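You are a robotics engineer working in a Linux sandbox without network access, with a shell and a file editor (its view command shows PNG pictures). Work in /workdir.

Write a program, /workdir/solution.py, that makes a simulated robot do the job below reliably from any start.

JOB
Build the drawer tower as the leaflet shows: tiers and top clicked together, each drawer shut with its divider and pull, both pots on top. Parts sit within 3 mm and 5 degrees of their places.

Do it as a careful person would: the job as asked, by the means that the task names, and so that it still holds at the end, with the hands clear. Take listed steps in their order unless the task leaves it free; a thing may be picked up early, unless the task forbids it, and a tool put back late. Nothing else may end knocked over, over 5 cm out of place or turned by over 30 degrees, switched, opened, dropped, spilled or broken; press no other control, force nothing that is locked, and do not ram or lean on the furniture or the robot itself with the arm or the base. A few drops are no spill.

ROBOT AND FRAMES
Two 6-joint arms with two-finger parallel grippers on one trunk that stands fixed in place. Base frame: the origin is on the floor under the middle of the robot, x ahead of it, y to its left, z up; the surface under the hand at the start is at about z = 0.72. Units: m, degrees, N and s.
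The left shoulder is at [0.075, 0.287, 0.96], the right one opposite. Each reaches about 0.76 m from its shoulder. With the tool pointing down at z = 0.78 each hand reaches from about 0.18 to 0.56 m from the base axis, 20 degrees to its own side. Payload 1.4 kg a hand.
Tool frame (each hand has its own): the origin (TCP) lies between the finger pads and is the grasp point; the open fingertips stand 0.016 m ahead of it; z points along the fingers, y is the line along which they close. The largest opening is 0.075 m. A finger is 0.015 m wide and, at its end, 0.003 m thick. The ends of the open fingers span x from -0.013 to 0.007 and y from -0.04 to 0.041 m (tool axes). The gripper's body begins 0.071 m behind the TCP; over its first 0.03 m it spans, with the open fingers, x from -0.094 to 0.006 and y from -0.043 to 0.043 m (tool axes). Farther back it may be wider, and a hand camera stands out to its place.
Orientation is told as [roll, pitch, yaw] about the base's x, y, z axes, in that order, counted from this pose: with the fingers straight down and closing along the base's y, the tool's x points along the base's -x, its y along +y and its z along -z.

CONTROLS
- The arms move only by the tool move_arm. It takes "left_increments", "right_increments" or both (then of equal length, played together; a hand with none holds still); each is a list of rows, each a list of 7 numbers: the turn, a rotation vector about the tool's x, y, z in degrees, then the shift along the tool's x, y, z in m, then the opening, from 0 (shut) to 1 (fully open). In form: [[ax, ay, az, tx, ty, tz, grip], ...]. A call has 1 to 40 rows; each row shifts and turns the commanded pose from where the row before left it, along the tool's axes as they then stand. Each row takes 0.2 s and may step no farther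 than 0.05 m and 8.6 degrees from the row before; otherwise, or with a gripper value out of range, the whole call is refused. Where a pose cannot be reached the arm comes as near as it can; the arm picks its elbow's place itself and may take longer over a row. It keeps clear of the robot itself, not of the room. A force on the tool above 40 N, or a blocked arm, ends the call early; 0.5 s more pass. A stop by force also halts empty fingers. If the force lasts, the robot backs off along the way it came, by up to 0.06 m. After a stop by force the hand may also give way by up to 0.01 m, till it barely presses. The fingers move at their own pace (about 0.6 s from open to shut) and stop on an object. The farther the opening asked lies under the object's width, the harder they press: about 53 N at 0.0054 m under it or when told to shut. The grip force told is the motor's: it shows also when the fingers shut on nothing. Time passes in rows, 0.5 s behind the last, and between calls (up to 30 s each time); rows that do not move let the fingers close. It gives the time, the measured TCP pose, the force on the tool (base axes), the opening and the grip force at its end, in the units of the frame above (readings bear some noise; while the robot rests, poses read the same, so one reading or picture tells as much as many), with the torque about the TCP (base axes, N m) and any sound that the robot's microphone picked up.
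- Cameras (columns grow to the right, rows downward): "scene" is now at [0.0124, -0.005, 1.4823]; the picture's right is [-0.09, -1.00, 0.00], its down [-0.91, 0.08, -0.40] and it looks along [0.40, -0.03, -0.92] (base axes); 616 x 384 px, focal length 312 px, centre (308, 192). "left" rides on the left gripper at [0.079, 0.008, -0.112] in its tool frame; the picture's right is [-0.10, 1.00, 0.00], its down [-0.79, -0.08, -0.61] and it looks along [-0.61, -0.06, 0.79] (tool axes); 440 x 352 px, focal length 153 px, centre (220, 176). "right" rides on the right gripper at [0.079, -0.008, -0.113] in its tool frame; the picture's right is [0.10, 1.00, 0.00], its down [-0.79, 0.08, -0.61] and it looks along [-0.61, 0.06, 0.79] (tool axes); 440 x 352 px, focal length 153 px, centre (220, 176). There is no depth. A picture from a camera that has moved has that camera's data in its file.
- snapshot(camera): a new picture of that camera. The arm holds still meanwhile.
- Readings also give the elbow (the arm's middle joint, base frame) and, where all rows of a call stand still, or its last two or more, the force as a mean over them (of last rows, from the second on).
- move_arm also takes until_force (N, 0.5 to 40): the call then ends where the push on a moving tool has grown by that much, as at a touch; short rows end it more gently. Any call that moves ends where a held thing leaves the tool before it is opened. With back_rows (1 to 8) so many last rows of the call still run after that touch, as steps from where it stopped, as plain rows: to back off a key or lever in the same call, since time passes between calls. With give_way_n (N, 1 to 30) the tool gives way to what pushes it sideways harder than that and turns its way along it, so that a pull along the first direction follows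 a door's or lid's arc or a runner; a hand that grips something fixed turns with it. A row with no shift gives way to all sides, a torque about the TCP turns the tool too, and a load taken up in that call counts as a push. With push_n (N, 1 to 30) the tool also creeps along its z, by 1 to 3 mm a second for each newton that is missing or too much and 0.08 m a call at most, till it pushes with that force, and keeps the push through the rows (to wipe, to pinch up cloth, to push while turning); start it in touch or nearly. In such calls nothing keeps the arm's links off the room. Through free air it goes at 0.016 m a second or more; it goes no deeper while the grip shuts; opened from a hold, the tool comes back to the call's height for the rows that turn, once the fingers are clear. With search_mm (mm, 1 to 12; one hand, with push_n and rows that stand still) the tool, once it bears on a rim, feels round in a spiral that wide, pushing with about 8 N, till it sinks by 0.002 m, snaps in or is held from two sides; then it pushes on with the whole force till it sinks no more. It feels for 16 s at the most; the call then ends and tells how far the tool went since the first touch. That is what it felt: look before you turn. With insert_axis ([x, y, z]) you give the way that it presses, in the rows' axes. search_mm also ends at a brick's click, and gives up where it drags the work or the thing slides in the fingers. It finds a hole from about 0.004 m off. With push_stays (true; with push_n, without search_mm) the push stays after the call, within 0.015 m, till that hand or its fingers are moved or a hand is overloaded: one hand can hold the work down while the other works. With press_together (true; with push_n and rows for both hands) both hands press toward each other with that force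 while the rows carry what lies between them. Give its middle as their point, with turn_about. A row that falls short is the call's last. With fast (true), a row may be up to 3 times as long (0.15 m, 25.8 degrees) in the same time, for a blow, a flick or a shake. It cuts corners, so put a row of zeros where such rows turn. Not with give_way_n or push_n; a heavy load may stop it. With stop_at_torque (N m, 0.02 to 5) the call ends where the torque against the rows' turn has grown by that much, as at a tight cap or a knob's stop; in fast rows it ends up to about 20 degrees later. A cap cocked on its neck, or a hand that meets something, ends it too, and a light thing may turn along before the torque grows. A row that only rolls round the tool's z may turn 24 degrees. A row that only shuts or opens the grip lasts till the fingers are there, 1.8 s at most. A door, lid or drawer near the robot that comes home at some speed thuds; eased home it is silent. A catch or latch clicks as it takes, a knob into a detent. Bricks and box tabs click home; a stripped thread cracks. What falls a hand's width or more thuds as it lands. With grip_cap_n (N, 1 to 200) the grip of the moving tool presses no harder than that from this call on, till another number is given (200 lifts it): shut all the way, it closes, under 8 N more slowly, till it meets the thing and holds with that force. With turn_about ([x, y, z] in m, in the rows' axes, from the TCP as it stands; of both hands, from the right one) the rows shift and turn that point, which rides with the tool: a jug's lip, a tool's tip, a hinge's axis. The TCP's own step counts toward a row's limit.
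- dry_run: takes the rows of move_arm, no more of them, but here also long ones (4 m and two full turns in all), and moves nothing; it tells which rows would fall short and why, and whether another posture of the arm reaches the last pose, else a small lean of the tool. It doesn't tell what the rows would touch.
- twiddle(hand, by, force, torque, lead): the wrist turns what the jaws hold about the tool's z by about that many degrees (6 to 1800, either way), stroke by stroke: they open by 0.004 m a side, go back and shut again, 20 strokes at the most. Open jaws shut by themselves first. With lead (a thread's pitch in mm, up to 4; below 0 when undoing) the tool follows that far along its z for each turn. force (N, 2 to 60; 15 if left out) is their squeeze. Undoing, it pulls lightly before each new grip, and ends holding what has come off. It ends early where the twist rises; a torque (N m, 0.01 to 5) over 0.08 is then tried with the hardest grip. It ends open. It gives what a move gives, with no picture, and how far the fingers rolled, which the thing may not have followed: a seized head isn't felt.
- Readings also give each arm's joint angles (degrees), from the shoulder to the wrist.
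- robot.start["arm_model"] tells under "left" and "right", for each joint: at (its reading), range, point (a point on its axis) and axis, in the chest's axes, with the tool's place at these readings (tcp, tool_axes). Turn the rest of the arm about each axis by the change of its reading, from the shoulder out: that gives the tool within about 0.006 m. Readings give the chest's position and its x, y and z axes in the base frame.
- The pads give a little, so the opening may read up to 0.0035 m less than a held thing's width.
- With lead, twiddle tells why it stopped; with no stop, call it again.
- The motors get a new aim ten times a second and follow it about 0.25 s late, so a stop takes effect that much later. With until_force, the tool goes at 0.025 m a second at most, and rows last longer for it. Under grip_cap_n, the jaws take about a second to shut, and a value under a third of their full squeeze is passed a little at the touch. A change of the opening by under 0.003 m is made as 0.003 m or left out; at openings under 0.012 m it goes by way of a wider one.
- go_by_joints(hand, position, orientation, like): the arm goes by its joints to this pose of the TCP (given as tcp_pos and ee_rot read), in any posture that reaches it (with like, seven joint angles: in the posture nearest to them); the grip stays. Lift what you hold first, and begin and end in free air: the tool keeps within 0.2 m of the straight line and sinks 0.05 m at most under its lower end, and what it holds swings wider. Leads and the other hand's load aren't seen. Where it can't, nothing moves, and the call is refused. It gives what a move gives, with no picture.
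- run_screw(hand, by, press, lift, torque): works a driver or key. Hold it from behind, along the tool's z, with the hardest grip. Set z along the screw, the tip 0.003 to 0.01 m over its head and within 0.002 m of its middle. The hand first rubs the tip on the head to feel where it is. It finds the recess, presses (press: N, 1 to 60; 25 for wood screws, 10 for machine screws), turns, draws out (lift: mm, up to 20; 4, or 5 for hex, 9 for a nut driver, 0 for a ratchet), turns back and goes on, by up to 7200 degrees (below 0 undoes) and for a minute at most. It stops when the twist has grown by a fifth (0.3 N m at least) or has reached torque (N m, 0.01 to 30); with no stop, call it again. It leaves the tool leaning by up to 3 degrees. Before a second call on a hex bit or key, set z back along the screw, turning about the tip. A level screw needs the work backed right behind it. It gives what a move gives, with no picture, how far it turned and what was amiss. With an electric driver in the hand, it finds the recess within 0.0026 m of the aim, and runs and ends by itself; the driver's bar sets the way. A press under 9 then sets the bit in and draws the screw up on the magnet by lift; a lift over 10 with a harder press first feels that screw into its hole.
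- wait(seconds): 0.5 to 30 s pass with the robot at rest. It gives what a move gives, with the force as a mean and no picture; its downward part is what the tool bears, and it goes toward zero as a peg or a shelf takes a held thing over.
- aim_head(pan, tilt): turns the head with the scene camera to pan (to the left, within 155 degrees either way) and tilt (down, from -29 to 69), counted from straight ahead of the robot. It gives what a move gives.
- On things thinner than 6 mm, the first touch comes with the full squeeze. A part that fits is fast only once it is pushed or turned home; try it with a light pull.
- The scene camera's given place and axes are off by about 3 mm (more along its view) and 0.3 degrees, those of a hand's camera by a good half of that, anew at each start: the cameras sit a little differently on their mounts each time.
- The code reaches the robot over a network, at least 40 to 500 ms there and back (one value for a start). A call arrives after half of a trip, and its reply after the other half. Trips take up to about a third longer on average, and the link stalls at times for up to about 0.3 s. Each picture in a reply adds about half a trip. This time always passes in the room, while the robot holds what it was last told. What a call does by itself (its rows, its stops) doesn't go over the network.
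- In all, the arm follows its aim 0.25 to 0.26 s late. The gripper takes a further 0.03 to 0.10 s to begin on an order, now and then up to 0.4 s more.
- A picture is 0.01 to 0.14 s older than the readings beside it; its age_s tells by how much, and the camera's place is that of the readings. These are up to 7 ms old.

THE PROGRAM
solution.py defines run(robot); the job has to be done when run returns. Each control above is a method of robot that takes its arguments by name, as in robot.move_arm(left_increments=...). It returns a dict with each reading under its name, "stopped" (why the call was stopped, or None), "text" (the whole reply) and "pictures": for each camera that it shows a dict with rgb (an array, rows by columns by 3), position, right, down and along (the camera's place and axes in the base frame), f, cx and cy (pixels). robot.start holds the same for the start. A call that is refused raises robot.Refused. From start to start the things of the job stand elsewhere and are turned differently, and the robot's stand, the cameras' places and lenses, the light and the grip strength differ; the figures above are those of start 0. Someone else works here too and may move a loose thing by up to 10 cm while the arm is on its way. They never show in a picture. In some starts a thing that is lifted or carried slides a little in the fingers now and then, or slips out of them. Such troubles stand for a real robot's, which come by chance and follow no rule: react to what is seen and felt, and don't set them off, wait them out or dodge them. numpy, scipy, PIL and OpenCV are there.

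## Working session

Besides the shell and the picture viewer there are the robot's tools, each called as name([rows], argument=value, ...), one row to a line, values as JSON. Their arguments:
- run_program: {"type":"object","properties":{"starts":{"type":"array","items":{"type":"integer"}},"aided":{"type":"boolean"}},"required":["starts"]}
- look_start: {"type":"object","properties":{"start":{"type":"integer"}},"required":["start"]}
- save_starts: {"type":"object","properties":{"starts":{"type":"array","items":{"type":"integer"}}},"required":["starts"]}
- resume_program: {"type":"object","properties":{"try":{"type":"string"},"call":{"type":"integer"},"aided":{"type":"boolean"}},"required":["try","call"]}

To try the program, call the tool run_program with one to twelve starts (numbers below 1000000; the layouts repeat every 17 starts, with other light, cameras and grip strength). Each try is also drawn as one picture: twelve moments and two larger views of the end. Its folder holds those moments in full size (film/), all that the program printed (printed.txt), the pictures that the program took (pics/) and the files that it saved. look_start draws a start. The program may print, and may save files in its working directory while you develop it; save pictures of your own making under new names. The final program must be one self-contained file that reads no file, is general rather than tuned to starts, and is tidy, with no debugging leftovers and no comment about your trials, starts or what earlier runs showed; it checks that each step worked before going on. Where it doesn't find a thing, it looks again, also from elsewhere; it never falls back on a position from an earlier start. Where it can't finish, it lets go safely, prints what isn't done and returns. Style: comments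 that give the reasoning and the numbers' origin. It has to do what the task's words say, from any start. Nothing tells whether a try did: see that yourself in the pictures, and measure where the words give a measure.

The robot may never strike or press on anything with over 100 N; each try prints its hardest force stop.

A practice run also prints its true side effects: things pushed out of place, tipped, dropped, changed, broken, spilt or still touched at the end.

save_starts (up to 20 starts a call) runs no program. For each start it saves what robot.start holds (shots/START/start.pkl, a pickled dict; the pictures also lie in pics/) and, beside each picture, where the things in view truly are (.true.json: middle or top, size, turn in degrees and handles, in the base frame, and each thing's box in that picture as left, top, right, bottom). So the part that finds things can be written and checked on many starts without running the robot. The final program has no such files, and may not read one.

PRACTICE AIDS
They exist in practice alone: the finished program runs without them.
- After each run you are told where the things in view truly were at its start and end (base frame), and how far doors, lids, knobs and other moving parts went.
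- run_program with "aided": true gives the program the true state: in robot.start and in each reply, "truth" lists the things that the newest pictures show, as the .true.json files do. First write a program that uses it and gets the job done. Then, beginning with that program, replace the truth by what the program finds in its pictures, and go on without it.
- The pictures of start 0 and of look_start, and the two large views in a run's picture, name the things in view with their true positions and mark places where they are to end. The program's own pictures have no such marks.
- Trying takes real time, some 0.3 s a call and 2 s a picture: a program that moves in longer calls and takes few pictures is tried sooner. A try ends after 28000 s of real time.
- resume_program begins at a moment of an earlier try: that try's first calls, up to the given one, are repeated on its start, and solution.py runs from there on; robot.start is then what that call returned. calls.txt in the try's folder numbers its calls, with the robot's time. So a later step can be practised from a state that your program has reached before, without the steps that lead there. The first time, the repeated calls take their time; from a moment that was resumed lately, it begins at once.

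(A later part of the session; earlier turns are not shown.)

```bash
cd /workdir && cat src/30_vision.py src/40_arm.py | head -c 29000
```

```text
# ---------------------------------------------------------------------------------------------
# Vision: the edges of the known shapes are laid over the edges in the pictures.
# ---------------------------------------------------------------------------------------------

# Each colour as (ln red/green, ln blue/green), which shading leaves alone.
COLOURS = {'board': (-0.21, 0.23), 'purple': (0.13, 0.51), 'pink': (0.51, 0.28), 'teal': (-0.75, -0.04),
           'yellow': (0.14, -1.02), 'blue': (-0.62, 0.56), 'orange': (0.66, -0.88), 'green': (-1.05, -0.96),
           'grey': (-0.02, 0.00), 'wood': (0.20, -0.38)}
EDGE_NOISE = 0.5  # px; several times the grain's effect, as neighbouring points share their errors
EDGE_SLACK = 0.45 * MM  # how far a true edge may lie from the drawn one; it counts from close by
SHAPE_NOISE = spread(0.15, 0.1)  # no picture tells a pose better than the shapes are known
SIZE_NOISE = 0.6 * MM  # of a shape's apparent radius, which is all that tells its distance


def sigmoid(x):
    return 1 / (1 + np.exp(-np.clip(x, -30, 30)))


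def lookup(image, pixels, method=cv2.INTER_LINEAR):
    shape = pixels.shape[:-1]
    pixels = pixels.reshape(-1, shape[-1], 2).astype(np.float32)
    values = cv2.remap(image, pixels, None, method, borderMode=cv2.BORDER_REPLICATE)
    return values.reshape(shape + image.shape[2:])


def camera_pose(picture):
    return pose(picture['position'], squared_up(np.array([picture['right'], picture['down'], picture['along']]).T))


class View:
    """A picture, with the frame of its camera, the hands in it and the share of each colour in each pixel."""

    def __init__(self, picture, frame, hands):
        self.rgb, self.frame = np.asarray(picture['rgb'], np.float32), frame
        self.hands = [(solid, inverse(frame.pose) @ T) for solid, T, _ in hands]
        self.f, self.centre = picture['f'], np.array([picture['cx'], picture['cy']]) - 0.5
        self.smooth = cv2.GaussianBlur(self.rgb, (0, 0), 0.7)
        self.slopes = [cv2.Sobel(self.smooth, -1, *order) / 8 for order in ((1, 0), (0, 1))]
        logs = np.log(self.smooth + 4)
        self.chroma = np.dstack([logs[..., 0] - logs[..., 1], logs[..., 2] - logs[..., 1]])

    def light_on(self, board_pixels):
        """The colour cast and the exposure, from pixels of which most show the board; None if too few do."""
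        columns, rows = board_pixels.astype(int).T
        casts, levels, cast = self.chroma[rows, columns] - COLOURS['board'], self.smooth[rows, columns, 1], 0
        for width in (0.22, 0.12, 0.08):
            near = np.linalg.norm(casts - cast, axis=1) < width
            if near.sum() < 25:
                return None
            cast = np.median(casts[near], 0).astype(np.float32)
        return cast, np.median(levels[near])

    def sort_colours(self, cast, level):
        chroma = self.chroma - cast
        # Gloss bleaches a colour, so it may lie anywhere on a stretch of its line from grey.
        odds = {}
        for name, colour in COLOURS.items():
            colour = np.float32(colour)
            least, most = (1, 1) if name in ('grey', 'wood') else (0.8, 1.2) if name == 'board' else (0.65, 2)
            along = np.clip(chroma @ colour / (colour @ colour), least, most)
            miss = ((chroma - along[..., None] * colour) ** 2).sum(2)
            odds[name] = 1 / (miss + 0.004) ** 3
        total = sum(odds.values())
        self.share = {name: value / total for name, value in odds.items()}
        self.share['grey'] *= sigmoid((self.smooth[..., 1] / level - 0.7) * 12)  # the gripper is grey too, but dark

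    @property
    def eye(self):
        return self.frame.pose[:3, 3]

    def local(self, points):
        return (points - self.eye) @ self.frame.pose[:3, :3]

    def project(self, points):
        local = self.local(points)
        return local[..., :2] / np.maximum(local[..., 2:], 1e-3) * self.f + self.centre

    def rays(self, pixels):
        return unit(np.c_[(pixels - self.centre) / self.f, np.ones(len(pixels))]) @ self.frame.pose[:3, :3].T

    def on_level(self, pixels, z):
        rays = self.rays(pixels)
        return self.eye + rays * (z - self.eye[2]) / np.minimum(rays[:, 2:], -1e-3)

    def pixel_size(self, point):
        return np.linalg.norm(point - self.eye) / self.f

    def inside(self, pixels, border=4):
        return ((pixels > border) & (pixels < np.array(self.rgb.shape[1::-1]) - 1 - border)).all(-1)

    def first_hits(self, pixels, solids):
        """Per pixel: the depth, the index among solids (one past them for a hand) and the normal of the nearest surface."""
        rays, hands = self.rays(pixels), [(solid, self.frame.pose @ T, None) for solid, T in self.hands]
        depth, owner, normal = np.full(len(rays), np.inf), np.full(len(rays), -1), np.zeros((len(rays), 3))
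        for index, (solid, T, _) in enumerate(solids + hands):
            offset = carry(T, solid.middle) - self.eye
            near = np.flatnonzero(offset @ offset - (rays @ offset).clip(0) ** 2 < solid.radius ** 2)
            if len(near):
                d, n = solid.hit(carry(inverse(T), self.eye), rays[near] @ T[:3, :3])
                closer = d < depth[near]
                near = near[closer]
                depth[near], owner[near], normal[near] = d[closer], min(index, len(solids)), n[closer] @ T[:3, :3].T
        return depth, owner, normal


class Edges:
    """The edge points that a view should show of a thing at pose T, among other solids."""

    def __init__(self, view, thing, T, others, most=None):
        self.view, self.thing, self.own = view, thing, view.share[thing.colour]
        shape = thing.shape
        chosen = slice(None, None, max(1, len(shape.points) // most) if most else 1)
        first, second, radius = shape.first[chosen], shape.second[chosen], shape.rounding[chosen, None]
        axis = shape.points[chosen] - radius * (first + second)
        sight = unit(carry(inverse(T), view.eye) - axis)
        a, b = (first * sight).sum(1, keepdims=True), (second * sight).sum(1, keepdims=True)
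        # With one face turned away the edge is an outline, which touches the rounding at a tangent;
        # with both in sight it is a crease, seen at the rounding's middle.
        outline = a * b < 0
        outward = unit(np.where(outline, np.abs(b) * first + np.abs(a) * second, first + second))
        self.points, self.tangents, self.outline = axis + radius * outward, np.cross(first, second), outline[:, 0]
        pixels, self.normals, stretch = self.drawn(T)
        side = ((view.project(carry(T, self.points + 1e-4 * outward)) - pixels) * self.normals).sum(1)
        self.tangents[side < 0] *= -1  # so that each normal in the picture points away from the thing
        self.normals[side < 0] *= -1
        local = view.local(carry(T, self.points))
        reach = np.linalg.norm(local, axis=1)
        keep = (np.maximum(a, b)[:, 0] > 0.02) & (self.outline | (radius[:, 0] < 1 * MM))
        keep &= view.inside(pixels) & (local[:, 2] > 0.02) & (stretch * reach / view.f > 0.3)
        self.slack = np.hypot(1, EDGE_SLACK * view.f / np.maximum(local[:, 2], 0.02))  # the unit of misses, in px
        self.select(keep)
        pixels, reach = pixels[keep], reach[keep]

        solids = [(shape, T, thing.colour)] + others
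        probes = pixels[None] + np.array([-2.0, -0.8, 0.8, 2.0, 0.0])[:, None, None] * self.normals
        depth, owner, normal = view.first_hits(probes.reshape(-1, 2), solids)
        depth, owner, normal = depth.reshape(5, -1), owner.reshape(5, -1), normal.reshape(5, -1, 3)
        same = np.array([colour == thing.colour for _, _, colour in solids] + [False])[owner]
        self.border = self.outline & same[1] & ~same[2] & ~same[3]
        self.alone = np.all([(owner[i] == owner[i + 1]) & (np.linalg.norm(normal[i] - normal[i + 1], axis=1) < 0.6)
                             for i in (0, 2)], 0)
        # What stands in front may lie a little elsewhere than believed, so keep off its borders.
        self.select((depth[4] > reach - 2.5 * MM) & ~((owner > 0) & (depth < reach - 3 * MM)).any(0))

    def __len__(self):
        return len(self.points)

    def select(self, keep):
        for name in ('points', 'tangents', 'normals', 'outline', 'slack', 'border', 'alone'):
            if hasattr(self, name):
                setattr(self, name, getattr(self, name)[keep])

    def drawn(self, T):
        """Where the points fall in the picture, the edges' normals there, and px per m along them."""
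        pixels = self.view.project(carry(T, self.points))
        along = self.view.project(carry(T, self.points + 1e-4 * self.tangents)) - pixels
        return pixels, unit(along)[:, ::-1] * (1, -1), np.linalg.norm(along, axis=1) / 1e-4

    def scores(self, T, shifts):
        """How well the picture bears out pose T with each of many shifts, from 0 to about 1."""
        if len(self) < 4:
            return np.zeros(len(shifts))
        pixels = self.view.project(carry(T, self.points)[:, None] + shifts)
        normals = self.drawn(T)[1][:, None]
        slope = sum(lookup(s, pixels) * normals[..., k, None] for k, s in enumerate(self.view.slopes))
        strength = np.minimum(np.linalg.norm(slope, axis=2) / 8, 1)
        within = lookup(self.own, pixels - 1.5 * normals)
        contrast = (within - lookup(self.own, pixels + 1.5 * normals))[self.border].sum(0) / max(self.border.sum(), 10)
        return 0.6 * contrast + 0.5 * (strength * within).mean(0)

    def measure(self, reach):
        """Finds each point's edge within reach, as the steepest step in colour."""
        pixels, self.normals, _ = self.drawn(self.thing.pose)
        offsets = np.arange(-reach - 0.75, reach + 0.76, 0.25)
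        across = self.normals * self.slack[:, None]
        line = pixels[:, None] + offsets[:, None] * across[:, None]
        along = (self.normals[:, ::-1] * (-1, 1))[:, None]
        profile = sum(lookup(self.view.rgb, line + k * along, cv2.INTER_CUBIC) for k in (-1, 0, 1)) / 3
        steep = np.linalg.norm(profile[:, 4:] - profile[:, :-4], axis=2)
        offsets, line = offsets[3:-3], line[:, 3:-3]
        before, peak, after = steep[:, :-2], steep[:, 1:-1], steep[:, 2:]
        step = 1.5 * self.normals[:, None]
        within, without = lookup(self.own, line - step), lookup(self.own, line + step)
        fitting = np.where(self.border[:, None], within * (1.25 - without), np.maximum(within, without)) + 0.02
        merit = (peak > before) * (peak >= after) * np.minimum(peak, 30) * fitting
        merit *= np.exp(-1.2 * (offsets / reach) ** 2)
        best = np.arange(len(pixels)), merit.argmax(1)
        a, b, c = before[best], peak[best], after[best]
        offset = offsets[best[1]] + 0.125 * (a - c) / np.minimum(a - 2 * b + c, -1e-6)
        self.found = pixels + offset[:, None] * across
        self.weights = (merit[best] > 0) * np.clip((b - 5) / 15, 0, 1) * np.minimum(2 * fitting[best], 1)
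        # A thin wall's edges could be taken for each other, so wide searches use the borders alone.
        self.weights *= np.where(self.border, 1, 0.4 if reach < 2 else 0.03) * np.where(self.alone, 1, 0.4)

    def misses(self):
        """The points' misses, and their change with a motion of the thing against the camera."""
        view, T = self.view, self.thing.pose
        world = carry(T, self.points)
        local, normals = view.local(world), self.normals / self.slack[:, None]
        pull = np.c_[normals, -(normals * local[:, :2]).sum(1) / local[:, 2]] * view.f / local[:, 2:]
        pull = pull @ view.frame.pose[:3, :3].T
        return ((view.project(world) - self.found) * normals).sum(1), np.c_[pull, np.cross(world - T[:3, 3], pull)]

    def hits(self):
        return (np.abs(self.misses()[0]) < 0.9) & (self.weights > 0.04)

    def support(self):
        """The share of the border points that lie on an edge of the right colour."""
        return self.hits()[self.border].sum() / max(self.border.sum(), 1)

    def inner_support(self):
        """The same for all points but those on a thin wall's inner edges, which blur into each other."""
        chosen = self.border | self.alone
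        return self.hits()[chosen].sum() / max(chosen.sum(), 1)

    def evidence(self):
        """For comparing poses: points on an edge count for a pose, the others against it."""
        return (self.hits() * (1.5 - np.abs(self.misses()[0])) - 0.5).sum()


def search(view, things, others, pivot, radius, turns, reluctance=0.0):
    """Tries the things together at a grid of shifts in the pivot's xy plane and at turns about its z;
    the farthest lose the reluctance from their score. Returns the best score and its transform."""
    pitch = 1.5 * view.pixel_size(pivot[:3, 3])
    axis = np.arange(-int(radius / pitch), int(radius / pitch) + 1) * pitch
    shifts = np.array([(x, y, 0) for x in axis for y in axis if np.hypot(x, y) <= radius]) @ pivot[:3, :3].T
    results, drawn_at = [], np.inf
    for angle in turns:
        spin = turned_about(pivot[:3, 3], angle * pivot[:3, 2])
        poses = [spin @ thing.pose for thing in things]
        if abs(angle - drawn_at) > 9 * DEG:
            solids = [(thing.shape, T, thing.colour) for thing, T in zip(things, poses)]
            sets = [Edges(view, thing, poses[i], solids[:i] + solids[i + 1:] + others, 300)
                    for i, thing in enumerate(things)]
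            drawn_at = angle
        scores = sum(edges.scores(T, shifts) * len(edges) for edges, T in zip(sets, poses))
        scores = scores / max(1, sum(map(len, sets)))
        scores = scores - reluctance * ((shifts ** 2).sum(1) / radius ** 2 + (angle / max(*turns, DEG)) ** 2)
        results.append((scores.max(), pose(shifts[scores.argmax()]) @ spin))
    return max(results, key=first_of)


class Patch:
    """Where a view shows a colour, and where that says little: behind the solids, before one of the
    same colour, and before whatever lies beyond the board."""

    def __init__(self, view, colour, solids, off_board):
        rows, columns = view.rgb.shape[:2]
        pixels = np.dstack(np.meshgrid(np.arange(0, columns, 2), np.arange(0, rows, 2))).reshape(-1, 2)
        depth, owner, _ = view.first_hits(pixels, solids)
        vague = np.where(owner < 0, off_board(view.on_level(pixels, BOARD_TOP)) > 0,
                         np.array([other == colour for _, _, other in solids] + [False])[owner])
        self.view, self.known = view, np.c_[np.minimum(depth, 9), vague].reshape(-1, (columns + 1) // 2, 2).astype(np.float32)
        self.gap = cv2.distanceTransform((view.share[colour] < 0.5).astype(np.uint8), cv2.DIST_L2, 5)

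    def misfit(self, points):
        """For each row of points: how badly they keep within the patch, and how little of it they fill."""
        pixels, reach = self.view.project(points), np.linalg.norm(points - self.view.eye, axis=-1)
        known = lookup(self.known, pixels / 2, cv2.INTER_NEAREST)
        hidden = (reach > known[..., 0] + 2 * MM) | ~self.view.inside(pixels, 0)
        size = reach / self.view.f
        outside = np.where(hidden, 0.4, np.log1p(lookup(self.gap, pixels) * size / (2 * MM)) + 0.3 * known[..., 1])
        shown = ~hidden[..., None]
        offsets = (pixels - (pixels * shown).sum(1, keepdims=True) / (shown.sum(1, keepdims=True) + 1e-6)) * size[..., None] * shown
        extent = offsets.swapaxes(1, 2) @ offsets / points.shape[1] + (2 * MM) ** 2 * np.eye(2)
        return outside.mean(1) - 0.2 * np.log(np.linalg.det(extent))


def tumble(patches, shape, middles):
    """Turns the shape any way at each of these places, and jiggles each try, ever more gently, into
    the patches. Returns the best poses that are unlike each other."""
    random, count = np.random.default_rng(0), len(middles)
    points = random.permutation(shape.outline)[:80] - shape.middle
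    turns, costs = Rotation.random(count, random).as_matrix(), np.full(count, np.inf)
    starts, middles = middles, middles.copy()
    for size in np.geomspace(0.5, 0.02, 70):
        new_turns = Rotation.from_rotvec(random.normal(0, size, (count, 3)) * random.random((count, 1))).as_matrix() @ turns
        new_middles = middles + random.normal(0, size * (shape.radius / 2 + 0.015), (count, 3)) * random.random((count, 1))
        world = points @ new_turns.swapaxes(1, 2) + new_middles[:, None]
        new_costs = sum(patch.misfit(world) for patch in patches) + np.maximum(TABLE_TOP - world[..., 2].min(1), 0) / 0.01
        better = (new_costs < costs) & (np.linalg.norm(new_middles - starts, axis=1) < 0.7 * shape.radius + 0.015)
        turns[better], middles[better], costs[better] = new_turns[better], new_middles[better], new_costs[better]
    poses = []
    for i in np.argsort(costs):
        T = pose(middles[i] - turns[i] @ shape.middle, turns[i])
        if len(poses) < 24 and not any(alongside(T, nearest_alike(shape, other, T), 0.4 * shape.radius / MM, 20) for other in poses):
            poses.append(T)
    return poses


def fit(views, things, solids_besides, reach, guesses=None):
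    """Updates the belief so that the things' drawn edges lie on the seen ones, sought within a reach (px)
    that shrinks. A guess is a transform that a search found for a thing; it only sets where the fit
    starts. Returns the Edges of each thing in each view."""
    belief = views[0].frame.belief
    prior, covariance = belief.values, belief.covariance
    reaches = [px for px in (6, 4, 3, 2, 1.5, 1) if px <= reach]

    def update(terms):
        H, g = np.zeros_like(covariance), np.zeros_like(prior)
        for view, thing, stiffness, slope in terms:
            rows = thing.against(view.frame)
            H += rows.T @ stiffness @ rows
            g += rows.T @ slope
        system = np.eye(len(prior)) + covariance @ H
        belief.set(prior + np.linalg.solve(system, covariance @ (H @ (belief.values - prior) - g)))
        return system

    if guesses:
        stiffness = np.diag(spread(1, 1) ** -2)
        update([(views[0], thing, stiffness, -stiffness @ motion_to(guess @ thing.pose, thing.pose))
                for thing, guess in guesses.items()])
    for stage, reach in enumerate(reaches):
        if stage in (0, len(reaches) - 2):
            sets = [Edges(view, thing, thing.pose, solids_besides([thing])) for view in views for thing in things]
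            sets = [edges for edges in sets if len(edges)]
        for edges in sets:
            edges.measure(reach)
        for softness in (0.6, 0.3, 0.25):
            terms = []
            for edges in sets:
                miss, rows = edges.misses()
                weighted = rows.T * edges.weights / (1 + (miss / (softness * reach)) ** 2) / EDGE_NOISE ** 2
                depth = np.r_[edges.thing.pose[:3, 3] - edges.view.eye, 0, 0, 0] * SIZE_NOISE / edges.thing.shape.radius
                damping = np.linalg.inv(np.eye(6) + weighted @ rows @ (np.diag(SHAPE_NOISE ** 2) + np.outer(depth, depth)))
                terms.append((edges.view, edges.thing, damping @ weighted @ rows, damping @ weighted @ miss))
            system = update(terms)
    posterior = np.linalg.solve(system, covariance)
    belief.covariance = (posterior + posterior.T) / 2
    return sets


# ---------------------------------------------------------------------------------------------
# The arms. "Angles" are those of the links, which differ from what the motors read.
# ---------------------------------------------------------------------------------------------

JOINTS = [0, 1, 3, 4, 5, 6]  # of the seven readings, the third belongs to no joint
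FINGERS_DOWN = np.diag([-1.0, 1.0, -1.0])
FULL_OPENING = 0.075
# Measured in free air: how far friction keeps each motor behind its aim, the play between motor and
# link to either side (only the unloaded first joint shows it), the trunk's lean, and how far each
# joint gives per metre that the gripper's weight has of leverage on it.
LAG = np.array([0.16, 0.33, 0.25, 0.2, 0.22, 0.25]) * DEG
PLAY = np.array([0.13, 0, 0, 0, 0, 0]) * DEG
LEAN = np.array([0, -1.1 * DEG, 0])
SAG = np.array([0, 0.7, 1.5, 5, 10, 10]) * DEG
STIFFNESS = np.array([75, 75, 75, 11.5, 11.5, 11.5])  # N m a radian, from pressing on the board
GRIPPER_WEIGHT_AT = np.array([-0.03, 0, -0.11])
UNEXPLAINED = np.array([0.07, 0.04, 0.06, 0.1, 0.1, 0.15]) * DEG  # what that model leaves, anew after a move
# The gripper as the robot sees it when it keeps clear of itself; this and trunk_gaps are fitted to dry_run.
KEPT_OFF = Solid([box(-89, 7, -65, 65, -130, -41), box(-45, 8, -48, 48, -41, 16), box(0, 93, -19, 19, -139, -109)]).skin(0.02)


def trunk_gaps(tools):
    """How far each tool pose is from where the robot stops short of its plate or of an arm's foot."""
    x, y, z = (KEPT_OFF @ tools[:, :3, :3].swapaxes(1, 2) + tools[:, None, :3, 3]).T
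    plate = np.max([x - 0.16, np.abs(y) - 0.435, 0.782 - z, z - 0.863], 0)
    foot = np.maximum(np.hypot(x - 0.06, np.abs(y) - 0.3) - 0.062, 0.8 - z)
    return np.minimum(plate, foot).min(0)


class Chain:
    """The arm's kinematics, for many sets of angles at once."""

    def __init__(self, start, side):
        model = start['arm_model'][side]
        chest = pose(start['chest position'], np.array(start['chest axes']).T)
        self.zero, self.limits = np.radians(model['at'])[JOINTS], np.radians(model['range'])[JOINTS]
        self.points = carry(chest, np.array(model['point'])[JOINTS])
        self.axes = unit(np.array(model['axis'])[JOINTS] @ chest[:3, :3].T)
        self.tool = chest @ pose(model['tcp'], squared_up(np.array(model['tool_axes']).T))
        self.twists = np.array([np.r_[np.c_[skew(axis), np.cross(point, axis)], [np.zeros(4)]]
                                for axis, point in zip(self.axes, self.points)])

    def forward(self, angles):
        """The tool's poses, and their motion with each joint."""
        change = (angles - self.zero)[..., None, None]
        steps = np.eye(4) + np.sin(change) * self.twists + (1 - np.cos(change)) * (self.twists @ self.twists)
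        for joint in range(1, 6):
            steps[..., joint, :, :] = steps[..., joint - 1, :, :] @ steps[..., joint, :, :]
        T = steps[..., 5, :, :] @ self.tool
        axes = (steps[..., :3, :3] @ self.axes[:, :, None])[..., 0]
        points = (steps[..., :3, :3] @ self.points[:, :, None])[..., 0] + steps[..., :3, 3]
        return T, np.concatenate([np.cross(axes, T[..., None, :3, 3] - points), axes], -1).swapaxes(-1, -2)

    def usual_angles(self, goals):
        """A start for solve: elbow up, the wrist straight, turned and rolled toward the goals."""
        wrist = goals[:, :3, 3] - 0.15 * goals[:, :3, 2] - self.points[0]
        home = self.tool[:3, 3] - self.points[0]
        angles = np.tile(np.radians([0, 30, 85, 60, 90, 0]), (len(goals), 1))
        angles[:, 0] = self.zero[0] + self.axes[0, 2] * (np.arctan2(wrist[:, 1], wrist[:, 0]) - np.arctan2(*home[1::-1]))
        T, jacobian = self.forward(angles)
        left = T[:, :3, :3].swapaxes(1, 2) @ goals[:, :3, :3]
        sense = (jacobian[:, 3:, 5] * T[:, :3, 2]).sum(1)
        angles[:, 5] = sense * np.arctan2(left[:, 1, 0] - left[:, 0, 1], left[:, 0, 0] + left[:, 1, 1])
        return angles

    def solve(self, goals, near=None):
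        """The angles for each goal, and whether they meet it."""
        angles = self.usual_angles(goals) if near is None else np.ones((len(goals), 1)) * near
        unsolved = np.arange(len(goals))
        for _ in range(16):
            T, jacobian = self.forward(angles[unsolved])
            miss = np.c_[goals[unsolved, :3, 3] - T[:, :3, 3], turn_of(goals[unsolved, :3, :3] @ T[:, :3, :3].swapaxes(1, 2))]
            across = jacobian.swapaxes(1, 2)
            step = np.linalg.solve(across @ jacobian + 1e-5 * np.eye(6), across @ miss[..., None])[..., 0]
            angles[unsolved] += step / np.maximum(np.abs(step).max(1, keepdims=True) / 0.5, 1)
            unsolved = unsolved[np.abs(miss).max(1) > 3e-5]
            if not len(unsolved):
                break
        angles[:, 5] = wrapped(angles[:, 5])
        return angles, ~np.isin(np.arange(len(goals)), unsolved)


class Hand(Frame):
    """Where the tool truly is. Its values: each joint's offset, sag and passing error, and the shift and
    turn of the arm's foot. The deviations are those that pictures of the parts showed between arms."""

    def __init__(self, belief, chain, motors):
        deviations = np.r_[np.array([0.3, 1, 1, 3, 3, 3]) * DEG, np.array([0, 1.5, 2.5, 2, 3, 3]) * DEG, UNEXPLAINED,
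                           spread((8, 5, 4), (0.4, 0.3, 0.3))]
        super().__init__(belief, np.eye(4), deviations)
        self.chain, self.motors, self.play = chain, motors, np.zeros(6)
        self.barred = []  # tool poses at which the robot stopped short of itself

    def leverage(self, angles):
        T, jacobian = self.chain.forward(angles)
        arm = (T[..., :3, :3] @ GRIPPER_WEIGHT_AT)[..., None]
        return jacobian[..., 4, :] * arm[..., 0, :] - jacobian[..., 3, :] * arm[..., 1, :] - jacobian[..., 2, :]

    def misreading(self, angles):
        """By how much the links' angles exceed the motors', play aside."""
        offset, sag, passing, _ = self.belief.values[self.slot].reshape(4, 6)
        return offset + passing + (SAG + sag) * self.leverage(angles)

    def refresh(self):
        error, foot = self.belief.values[self.slot[18:]], self.chain.points[0]
        self.foot = pose(error[:3]) @ turned_about(foot, LEAN + error[3:])
        self.angles = self.motors + self.play + self.misreading(self.motors)
        T, jacobian = self.chain.forward(self.angles)
        self.pose = self.foot @ T
        self.jacobian = self.share_of(None)
        self.jacobian[:, self.slot] = np.c_[jacobian, jacobian * self.leverage(self.motors), jacobian, lever(T[:3, 3] - foot)]

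    def advance(self, track):
        """Takes note of the motors' angles in the order in which they were passed."""
        travel = 0.0
        for motors in track:
            self.play = np.clip(self.play - (motors - self.motors), -PLAY, PLAY)
            travel += np.abs(motors - self.motors).max()
            self.motors = motors
        kept, slot = np.exp(-travel / (8 * DEG)), self.slot[12:18]
        self.belief.mix(slot, kept * np.eye(len(self.belief.values))[slot], np.sqrt(1 - kept ** 2) * UNEXPLAINED)
        values = self.belief.values.copy()
        values[slot] *= kept
        self.belief.set(values)

    def unsettle(self):
        self.loosen(np.r_[np.zeros(12), 4 * UNEXPLAINED, np.zeros(6)])

    def poses(self, angles):
        return self.foot @ self.chain.forward(angles)[0]

    def solve(self, goals, near=None):
        """The angles for each goal, and how far the motors then stay inside their ranges (-1 out of reach)."""
        angles, met = self.chain.solve(inverse(self.foot) @ np.asarray(goals), near)
        motors, limits = angles - self.misreading(angles), self.chain.limits
        return angles, np.where(met, np.minimum(motors - limits[:, 0], limits[:, 1] - motors).min(1), -1)

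    def trunk_room(self, angles):
        """The gaps to the trunk, up to 5 cm; less near poses where it has proved to be closer."""
        tools, room = self.chain.forward(angles - self.misreading(angles))[0], np.full(len(angles), 0.05)
        near = tools[:, 0, 3] < 0.36
        room[near] = np.minimum(trunk_gaps(tools[near]), 0.05)
        for T in self.barred:
            apart = distances(tools, T) + 0.08 * np.linalg.norm(tools[:, :3, :3] - T[:3, :3], axis=(1, 2))
            room -= np.clip(trunk_gaps(T[None]) + 4 * MM, 4 * MM, 0.06) * np.clip(2 - apart / 0.04, 0, 1)
        return room


class Arm:
    """Moves one arm through given link angles, making up for friction and play."""

    def __init__(self, robot, belief, side):
        self.robot, self.side, self.reply = robot, side, robot.start
        self.chain = Chain(robot.start, side)
        self.hand = Hand(belief, self.chain, self.read_motors())
        self.mount = inverse(self.read_pose()) @ camera_pose(robot.start['pictures'][side])
        self.camera = Frame(belief, self.mount, spread((1.7, 1.7, 2.2), 0.2), self.hand)
        self.held, self.opening = None, FULL_OPENING
        # The aim is what the motors were last told, heading the way each last went (-1 to 1), and
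        # droop what lies between aim and motors besides friction, as from a load.
        self.aim, self.heading, self.droop = self.hand.motors, np.zeros(6), np.zeros(6)
        self.in_step, self.snaps = True, 0
        self.bound_for, self.shunned = None, []  # the angles of its last errand, and of those that came to grief

    def reading(self, name):
        return self.reply[self.side + '_' + name]

    def read_pose(self):
        R = Rotation.from_euler('xyz', self.reading('ee_rot'), degrees=True).as_matrix()
        return pose(self.reading('tcp_pos'), R @ FINGERS_DOWN)

    def read_motors(self):
        """The pose reads finer than the joint angles do, so these are wo
```

```bash
cd /workdir && sed -n '/def read_motors/,$p' src/40_arm.py; cat src/50_bench.py
```

```text
    def read_motors(self):
        """The pose reads finer than the joint angles do, so these are worked out from it."""
        return self.chain.solve(self.read_pose()[None], np.radians(self.reading('joint angles'))[JOINTS])[0][0]

    def note(self, reply, track=()):
        self.reply = reply
        self.snaps += 'snap' in str(reply.get('heard'))
        self.hand.advance([*track, self.read_motors()])

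    def solids(self):
        T, half = self.hand.pose, self.reading('gripper_width') / 2
        return [(PALM, T, None), (STALK, T, None)] + [(FINGERS[s], T @ pose((0, s * half, 0)), None) for s in (-1, 1)]

    def picture(self):
        reply = self.robot.snapshot(camera=self.side)
        picture = reply['pictures'][self.side]
        self.snaps += 'snap' in str(reply.get('heard'))
        tool = camera_pose(picture) @ inverse(self.mount)
        self.hand.advance(self.chain.solve(tool[None], self.hand.motors)[0])
        return picture

    def aims_for(self, path, pace, extra):
        """The motors' aims for a path, cut into rows; also the heading at its end."""
        angles, heading, aims = self.hand.angles, self.heading, [self.aim]
        for target, more in zip(path, extra):
            heading = np.clip(heading + (target - angles) / (0.04 * DEG), -1, 1)
            aim = target - self.hand.misreading(target) + (PLAY + LAG) * heading + self.droop + more
            speeds = np.einsum('kij,j->ki', self.chain.forward(np.linspace(aims[-1], aim, 12))[1], aim - aims[-1])
            shift, turning = np.linalg.norm(speeds.reshape(-1, 2, 3), axis=2).max(0)
            count = int(max(shift / pace, max(turning, np.abs(aim - aims[-1]).max()) / (7.5 * DEG))) + 1
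            aims += list(np.linspace(aims[-1], aim, count + 1)[1:])
            angles = target
        return aims[1:], heading

    def increments(self, aims):
        poses = self.chain.forward(np.array([self.aim, *aims]))[0]
        steps = [inverse(a) @ b for a, b in zip(poses, poses[1:])]
        return [np.r_[np.degrees(turn_of(T[:3, :3])), T[:3, 3], self.opening / FULL_OPENING].tolist() for T in steps]

    def follow(self, path, pace=0.04, free=True, extra=None, **options):
        """Goes through a list of angles, pace metres a row at most. Tells whether all rows ran."""
        aims, heading = self.aims_for(path, pace, np.zeros((len(path), 6)) if extra is None else extra)
        for first in range(0, len(aims), 40):
            part = slice(first, first + 40)
            reply = self.robot.move_arm(**{self.side + '_increments': self.increments(aims[part])}, **options)
            if reply['stopped'] or 'out of reach' in reply['text']:
                self.note(reply)
                if "robot's body" in reply['text']:
                    self.hand.barred.append(self.read_pose())
                self.lose_step()
                return False
            self.note(reply, aims[part][:-2] if free else ())
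            self.aim = aims[part][-1]
        self.heading = heading
        if free:
            behind = self.aim - self.hand.motors - LAG * heading - self.droop
            if (np.abs(self.chain.forward(self.aim)[1] @ behind) > spread(25, 5)).any():  # far more than friction explains
                self.lose_step()
                return False
            self.droop += 0.5 * np.clip(behind, -DEG, DEG)
        return True

    def give(self, angles, force, point):
        """How far the joints give when the tool presses down with a force at a point. Aiming that much
        beyond the contact presses straight, where aiming lower would bend the soft wrist aside."""
        T, jacobian = self.chain.forward(angles)
        push = np.array([0, 0, -force])
        return jacobian.T @ np.r_[push, np.cross(point - (self.hand.foot @ T)[:3, 3], push)] / STIFFNESS

    def lose_step(self):
        """After a stop the commanded pose is known only roughly: about where the arm is."""
        self.aim, self.heading, self.droop, self.in_step = self.hand.motors, np.zeros(6), np.zeros(6), False

    def regain_step(self):
        """In free air: go_by_joints takes an absolute pose, which makes the commanded one known again."""
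        if not self.in_step:
            self.aim = self.hand.motors
            T = self.chain.forward(self.aim)[0]
            angles = Rotation.from_matrix(T[:3, :3] @ FINGERS_DOWN).as_euler('xyz', degrees=True)
            with contextlib.suppress(self.robot.Refused):  # as at a joint's limit; it is tried again before the next way
                self.note(self.robot.go_by_joints(hand=self.side, position=T[:3, 3].tolist(), orientation=angles.tolist(),
                                                  like=self.reading('joint angles')))
                self.in_step = True
            self.heading, self.droop = np.zeros(6), np.zeros(6)

    def line(self, *goals, spacing=0.01):
        """The angles for straight lines through these tool poses; None if out of reach."""
        poses = [self.hand.pose]
        for goal in goals:
            start = poses[-1]
            motion = motion_to(goal, start)
            count = int(max(np.linalg.norm(motion[:3]) / spacing, np.linalg.norm(motion[3:]) / (4 * DEG))) + 1
            poses += [moved(start, motion * (i + 1) / count) for i in range(count)]
        angles, margin = self.hand.solve(poses[1:], self.hand.angles)
        return list(angles) if margin.min() > 0 else None

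    def grip(self, opening, **options):
        self.opening = opening
        rows = [[0, 0, 0, 0, 0, 0, opening / FULL_OPENING]]
        self.note(self.robot.move_arm(**{self.side + '_increments': rows}, **options))
        return self.reading('gripper_width')


# ---------------------------------------------------------------------------------------------
# The bench: what stands where.
# ---------------------------------------------------------------------------------------------

BOARD_HALF = np.array([0.175, 0.45])
FAIR_SCORE, FAIR_SUPPORT = 0.42, 0.62  # below these, a search or a fit has not met the thing itself
GOOD_SUPPORT = 0.7
PAD_PLANE = pose(axes=turn((np.pi / 2, 0, 0)))


def standing(mm, degrees):
    """The deviations of something that stands flat."""
    return spread((mm, mm, 0.1), (0.05, 0.05, degrees))


def evidence_of(sets):
    return sum(edges.evidence() for edges in sets)


class Bench:
    def __init__(self, robot):
        self.robot, self.belief = robot, Belief()
        self.arms = [Arm(robot, self.belief, side) for side in ('left', 'right')]
        self.head = Frame(self.belief, camera_pose(robot.start['pictures']['scene']), spread((3, 3, 4), 0.3))
        self.tiers = [Thing(self.belief, colour + ' tier', TIER, colour) for colour in ('purple', 'pink', 'teal')]
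        self.drawers = [Thing(self.belief, 'drawer', DRAWER, 'grey') for _ in self.tiers]
        self.pulls = [Thing(self.belief, 'pull', PULL, 'yellow') for _ in self.tiers]
        self.dividers = [Thing(self.belief, 'divider', DIVIDER, 'blue') for _ in self.tiers]
        self.tray = Thing(self.belief, 'top tray', TRAY, 'purple')
        self.pot = Thing(self.belief, 'clip pot', POT, 'green')
        self.cup = Thing(self.belief, 'pen cup', CUP, 'orange')
        self.things = [*self.tiers, self.tray, *self.drawers, self.pot, self.cup, *self.dividers, *self.pulls]
        self.belief.set(self.belief.values)
        self.board, self.fixed, self.light = None, [(PLATE, np.eye(4), None)], {}

    def loose(self):
        return [thing for thing in self.things if thing.found and not thing.carrier and not thing.built]

    def obstacles(self, besides=()):
        return [thing.solid for thing in self.things if thing.found and thing not in besides] + self.fixed

    def view(self, picture, frame):
        """Until the board is found, the middle of the arms' reach is taken to be mostly board."""
        view = View(picture, frame, [solid for arm in self.arms for solid in arm.solids()])
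        pixels = np.mgrid[4:view.rgb.shape[1]:8, 4:view.rgb.shape[0]:8].reshape(2, -1).T
        points = view.on_level(pixels, BOARD_TOP)
        if self.board is None:
            pixels = pixels[(np.abs(points[:, :2] - (0.42, 0)) < (0.11, 0.35)).all(1)]
        else:
            pixels = pixels[self.off_board(points) < -0.01]
        free = view.first_hits(pixels, self.obstacles())[1] < 0
        self.light[frame] = view.light_on(pixels[free]) or self.light.get(frame, (np.float32(0), 50))
        view.sort_colours(*self.light[frame])
        return view

    def overview(self):
        return self.view(self.robot.snapshot(camera='scene')['pictures']['scene'], self.head)

    def close_view(self, arm):
        return self.view(arm.picture(), arm.camera)

    @staticmethod
    def plan_view(view, colour, z):
        """A grid of 4 mm cells over the table at height z, and the share of a colour in each."""
        x, y = np.meshgrid(np.arange(0.08, 0.80, 4 * MM), np.arange(-0.72, 0.72, 4 * MM), indexing='ij')
        points = np.dstack([x, y, np.full_like(x, z)])
        pixels = view.project(points)
        return points, lookup(view.share[colour], pixels) * view.inside(pixels, 0)

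    def find_board(self, view):
        """Its far edge and its ends are always in sight; the near edge may lie under the plate."""
        points, share = self.plan_view(view, 'board', BOARD_TOP)
        mask = cv2.morphologyEx((share > 0.5).astype(np.uint8), cv2.MORPH_OPEN, np.ones((3, 3)))
        _, labels, stats, _ = cv2.connectedComponentsWithStats(cv2.morphologyEx(mask, cv2.MORPH_CLOSE, np.ones((5, 5))))
        ahead = np.bincount(labels[np.abs(points[..., 1]) < 0.3], minlength=len(stats))
        cells = points[labels == 1 + ahead[1:].argmax()][:, :2]
        angle = np.radians((cv2.minAreaRect(cells.astype(np.float32))[2] + 45) % 90 - 45)
        R = turn((0, 0, angle))[:2, :2]
        low, high = np.percentile(cells @ R, (0.3, 99.7), axis=0)
        self.board = upright(*(R @ (high[0] - BOARD_HALF[0], (low[1] + high[1]) / 2)), BOARD_TOP, angle)
        self.fixed.append((LEAFLET, self.board, None))

    def off_board(self, points):
        return (np.abs(carry(inverse(self.board), points)[..., :2]) - BOARD_HALF).max(-1)

    def seeds(self, view, thing, beyond):
        """Spots, up to so far beyond the board, under blobs of the thing's colour that nothing else explains."""
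        shape = thing.shape
        points, share = self.plan_view(view, thing.colour, BOARD_TOP + shape.middle[2])
        outside = self.off_board(points)
        share[outside > -0.005] *= 1 - share[(outside > 0.01) & (outside < 0.08)].mean() ** 0.5  # the table may have that colour
        size = max(3, int(0.7 * (shape.high - shape.low)[:2].min() / (4 * MM)) | 1)
        level = cv2.blur(share.astype(np.float32), (size, size))
        chosen = (level > 0.3) & (outside < beyond)
        points, level = points[chosen], level[chosen]
        if len(points):
            solids = self.obstacles([thing])
            depth, owner, _ = view.first_hits(view.project(points), solids)
            explained = np.array([solid is LEAFLET or colour == thing.colour for solid, _, colour in solids] + [False])
            level[explained[owner] & (depth < np.linalg.norm(points - view.eye, axis=1) + 0.03)] = 0
        spots = []
        while len(points) and level.max() > 0 and len(spots) < 8:
            spots.append(points[level.argmax()])
            level[np.linalg.norm(points - spots[-1], axis=1) < 0.6 * shape.radius + 0.012] = 0
        return spots

    def perch(self, view, spot):
        """Where the line of sight to a spot meets a part, on which the thing seen there must then lie."""
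        solids = [thing.solid for thing in self.things if thing.found]
        (depth,), (owner,), _ = view.first_hits(view.project(spot[None]), solids)
        return view.eye + unit(spot - view.eye) * min(np.linalg.norm(spot - view.eye), depth if owner < len(solids) else np.inf)

    def match(self, view, thing, spot, radius):
        """The best score and pose of the thing standing near a spot, turned any way."""
        T = upright(*spot[:2], BOARD_TOP)
        stand_in = SimpleNamespace(shape=thing.shape, colour=thing.colour, pose=T)
        step = np.clip(3 * view.pixel_size(T[:3, 3]) / thing.shape.radius, 3 * DEG, 12 * DEG)
        turns = np.linspace(0, thing.shape.period, int(thing.shape.period / step) + 1, endpoint=False)
        score, guess = search(view, [stand_in], self.obstacles([thing]), T, radius, turns)
        return score, guess @ T

    def adopt(self, view, thing, T, whole):
        """Fits the thing from pose T, and from the same turned half round, since most parts look much
        alike that way. Keeps the best fit if the picture bears out that share of the whole thing."""
        before, believed, results = self.belief.snapshot(), thing.pose, []
        for half_turns, reach in itertools.product(range(2 if thing.shape.period > np.pi else 1), (3, 6)):
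            thing.put(T @ upright(0, 0, 0, half_turns * np.pi), standing(5, 6 if thing.shape.period > DEG else 0.1))
            for edges in fit([view], [thing], self.obstacles, reach):
                fair = min(edges.support(), edges.inner_support()) > FAIR_SUPPORT and edges.border.sum() > 8 \
                    and edges.hits().sum() > whole * len(Edges(view, thing, thing.pose, []))
                as_before = thing.found and alongside(thing.pose, believed, 15, 15)
                results.append((edges.evidence() + as_before * thing.lead, half_turns, fair, self.belief.snapshot()))
            self.belief.restore(before)
        evidence, half_turns, fair, snapshot = max(results, key=first_of, default=(0, 0, False, None))
        if fair:
            self.belief.restore(snapshot)
            thing.found = True
            thing.lead = evidence - max((result[0] for result in results if result[1] != half_turns), default=evidence)
        return fair

    def survey(self, view, things, beyond=0.02):
        """Looks for these things anywhere in a picture. Returns those that it met."""
        met = []
        for colour in dict.fromkeys(thing.colour for thing in things):
            wanted = [thing for thing in things if thing.colour == colour]
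            kinds = {thing.shape: thing for thing in wanted}.values()
            matches = [(*self.match(view, kind, spot, 0.4 * kind.shape.radius + 0.008), kind.shape)
                       for kind in kinds for spot in self.seeds(view, kind, beyond)]
            for score, T, shape in sorted(matches, key=lambda match: -match[0]):
                thing = next((thing for thing in wanted if thing.shape is shape and thing not in met), None)
                if thing and score > FAIR_SCORE and view.inside(view.project(T[:3, 3]), 25) and not self.taken(thing, T, 0.45) \
                        and self.adopt(view, thing, T, 0.65):
                    met.append(thing)
        return met

    def locate(self, thing, sightings, spot):
        """Finds how a part lies from several views, each with its camera's pose; the first shows it over
        a spot. The cameras have moved on since, so this is worked out in a belief of its own."""
        scratch, shape, others = Belief(), thing.shape, self.obstacles([thing])
        double, views = Thing(scratch, thing.name, shape, thing.colour), [view for view, _ in sightings]
        for view, T in sightings:
            view.frame = Frame(scratch, T, spread(0.7, 0.2))
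        scratch.set(scratch.values)
        before, results = scratch.snapshot(), []
        middles = spot + np.linspace(0, 0.08, 1500)[:, None] * unit(views[0].eye - spot)  # it may lie on something
        guesses = tumble([Patch(view, thing.colour, others, self.off_board) for view in views], shape, middles)
        for T in guesses + [self.match(view, thing, spot, 0.4 * shape.radius + 0.008)[1] for view in views[1:]]:
            scratch.restore(before)
            double.put(T, spread(5, 10))
            sets = fit(views, [double], lambda _: others, 6)
            hits, T = np.concatenate([np.zeros(0), *(edges.hits()[edges.border] for edges in sets)]), double.pose
            if shape in (PULL, DIVIDER) and T[2, 2] < 0:  # these are the same upside down
                T = T @ turned_about(shape.middle, np.array([0, np.pi, 0]))
            stands = tilt_of(T) < 6 * DEG and abs(T[2, 3] - BOARD_TOP) < 4 * MM  # the likeliest way to lie
            if not self.taken(thing, T, 0.15):
                results.append(((1 + 0.1 * stands) * evidence_of(sets), hits.sum() / max(len(hits), 60), stands, T))
        _, support, stands, T = max(results, key=first_of, default=(0, 0, False, None))
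        if support > GOOD_SUPPORT:
            if stands:
                thing.put(upright(*T[:2, 3], BOARD_TOP, yaw_of(T)), standing(3, 3))
            else:  # a cup is counted as turned so that its grasps across x are level
                thing.put(T @ upright(0, 0, 0, np.arctan2(T[2, 0], -T[2, 1]) * (shape is CUP)), spread(1.5, 2))
            thing.found, thing.lead = True, 0.0

    def taken(self, thing, T, share):
        """Whether a part of the same colour is known to be in that place, to within a share of their size."""
        middle = carry(T, thing.shape.middle)
        return any(np.linalg.norm(carry(other.pose, other.shape.middle) - middle) < share * (thing.shape.radius + other.shape.radius)
                   for other in self.things if other.found and other is not thing and other.colour == thing.colour)

    def align(self, view, things):
        """Fits things that are uncertain as one body. Returns the Edges of those that the picture bears out."""
        lead, guesses, sets = things[0], {}, {}
        # A held part can only slide between the pads, a standing one only on the board.
        pivot = lead.carrier.pose @ PAD_PLANE if isinstance(lead.carrier, Hand) else lead.pose
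        doubt = lead.doubt(view.frame)
        shift, twist, pixel = doubt[:3].max(), np.linalg.norm(doubt[3:] * pivot[:3, 2]), view.pixel_size(pivot[:3, 3])
        if shift + twist * lead.shape.radius > 1.5 * pixel:
            steps = min(int(3 * twist * lead.shape.radius / (2 * pixel)), 10)
            turns = np.linspace(-3, 3, 2 * steps + 1) * twist * (steps > 0)
            others = self.obstacles(things[:3])
            guesses = {lead: search(view, things[:3], others, pivot, 3.5 * shift + pixel, turns, 0.06)[1]}
        before = self.belief.snapshot()
        while things:
            sets = {edges.thing: edges for edges in fit([view], things, self.obstacles, 4 if guesses else 3, guesses)}
            weak = sorted((edges.support(), i) for i, edges in enumerate(map(sets.get, things)) if edges)
            if not weak or weak[0][0] > GOOD_SUPPORT:
                return sets
            self.belief.restore(before)
            things = things[:weak[0][1]] + things[weak[0][1] + 1:]
        return {}

    def track(self, view, things):
        """Like align; but unless they fit very well, also tries whether they have slipped or been pushed,
        or whether the arm stands farther from its model than it mostly does."""
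        before, body = self.belief.snapshot(), things[0].body()
        sets = self.align(view, things)
        if sets and all(edges.hits().mean() > 0.8 for edges in sets.values()):
            return sets
        unmoved = self.belief.snapshot()
        self.belief.restore(before)
        if body.carrier:
            across = np.abs(body.local[1, :3])
            body.loosen(spread((3, 3, 5), 5) * np.r_[1 - across, across])
        else:
            body.loosen(standing(5, 3))
            if view.frame.carrier:
                view.frame.carrier.unsettle()
        shifted = self.align(view, things)
        if evidence_of(shifted.values()) > 1.15 * evidence_of(sets.values()) + 5:
            return shifted
        self.belief.restore(unmoved)
        return sets

    def observe(self, view, wanted=(), besides=()):
        """Fits the big parts near by, which tell where the camera is, and then the wanted things.
        Returns the Edges of those that the picture bears out."""
        def in_sight(thing):
            middle = carry(thing.pose, thing.shape.middle)
            return view.inside(view.project(middle), 0) and 0 < view.local(middle)[2] and view.pixel_size(middle) < 3.5 * MM

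        bodies = {}
        for thing in wanted:
            bodies.setdefault(thing.body(), []).append(thing)
        marks = [thing for thing in self.marks() if in_sight(thing) and thing.body() not in [*bodies, *besides]]
        marks.sort(key=lambda thing: np.linalg.norm(thing.pose[:3, 3] - view.eye))
        sets = self.align(view, marks[:4]) if marks else {}
        for things in bodies.values():
            sets.update(self.track(view, things))
        return sets

    def marks(self):
        """The big parts that stand still and are not covered up, the highest first."""
        covered = [thing.carrier for thing in (*self.tiers, self.tray) if thing.carrier]
        marks = [thing for thing in (*self.tiers, self.tray) if thing.found and (thing.built or not thing.carrier)]
        marks += [thing for thing in self.drawers if thing.found and (thing.built or not thing.carrier) and thing.carrier not in covered]
        return sorted(marks, key=lambda thing: -thing.pose[2, 3] - 0.02 * (thing.shape is not DRAWER))

    def tower(self):
        return [thing for thing in self.marks() if thing.built]

    def moved_things(self, view):
        """The loose parts in whose place the picture shows bare board."""
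        moved_away = []
        for thing in self.loose():
            pixels = view.project(carry(thing.pose, (thing.shape.outline + thing.shape.middle / 5) / 1.2))
            owner = view.first_hits(pixels, [thing.solid] + self.obstacles([thing]))[1]
            shown = pixels[(owner == 0) & view.inside(pixels)]
            if len(shown) > 0.5 * len(pixels) and lookup(view.share['board'], shown).mean() > 0.55:
                moved_away.append(thing)
        return moved_away
```

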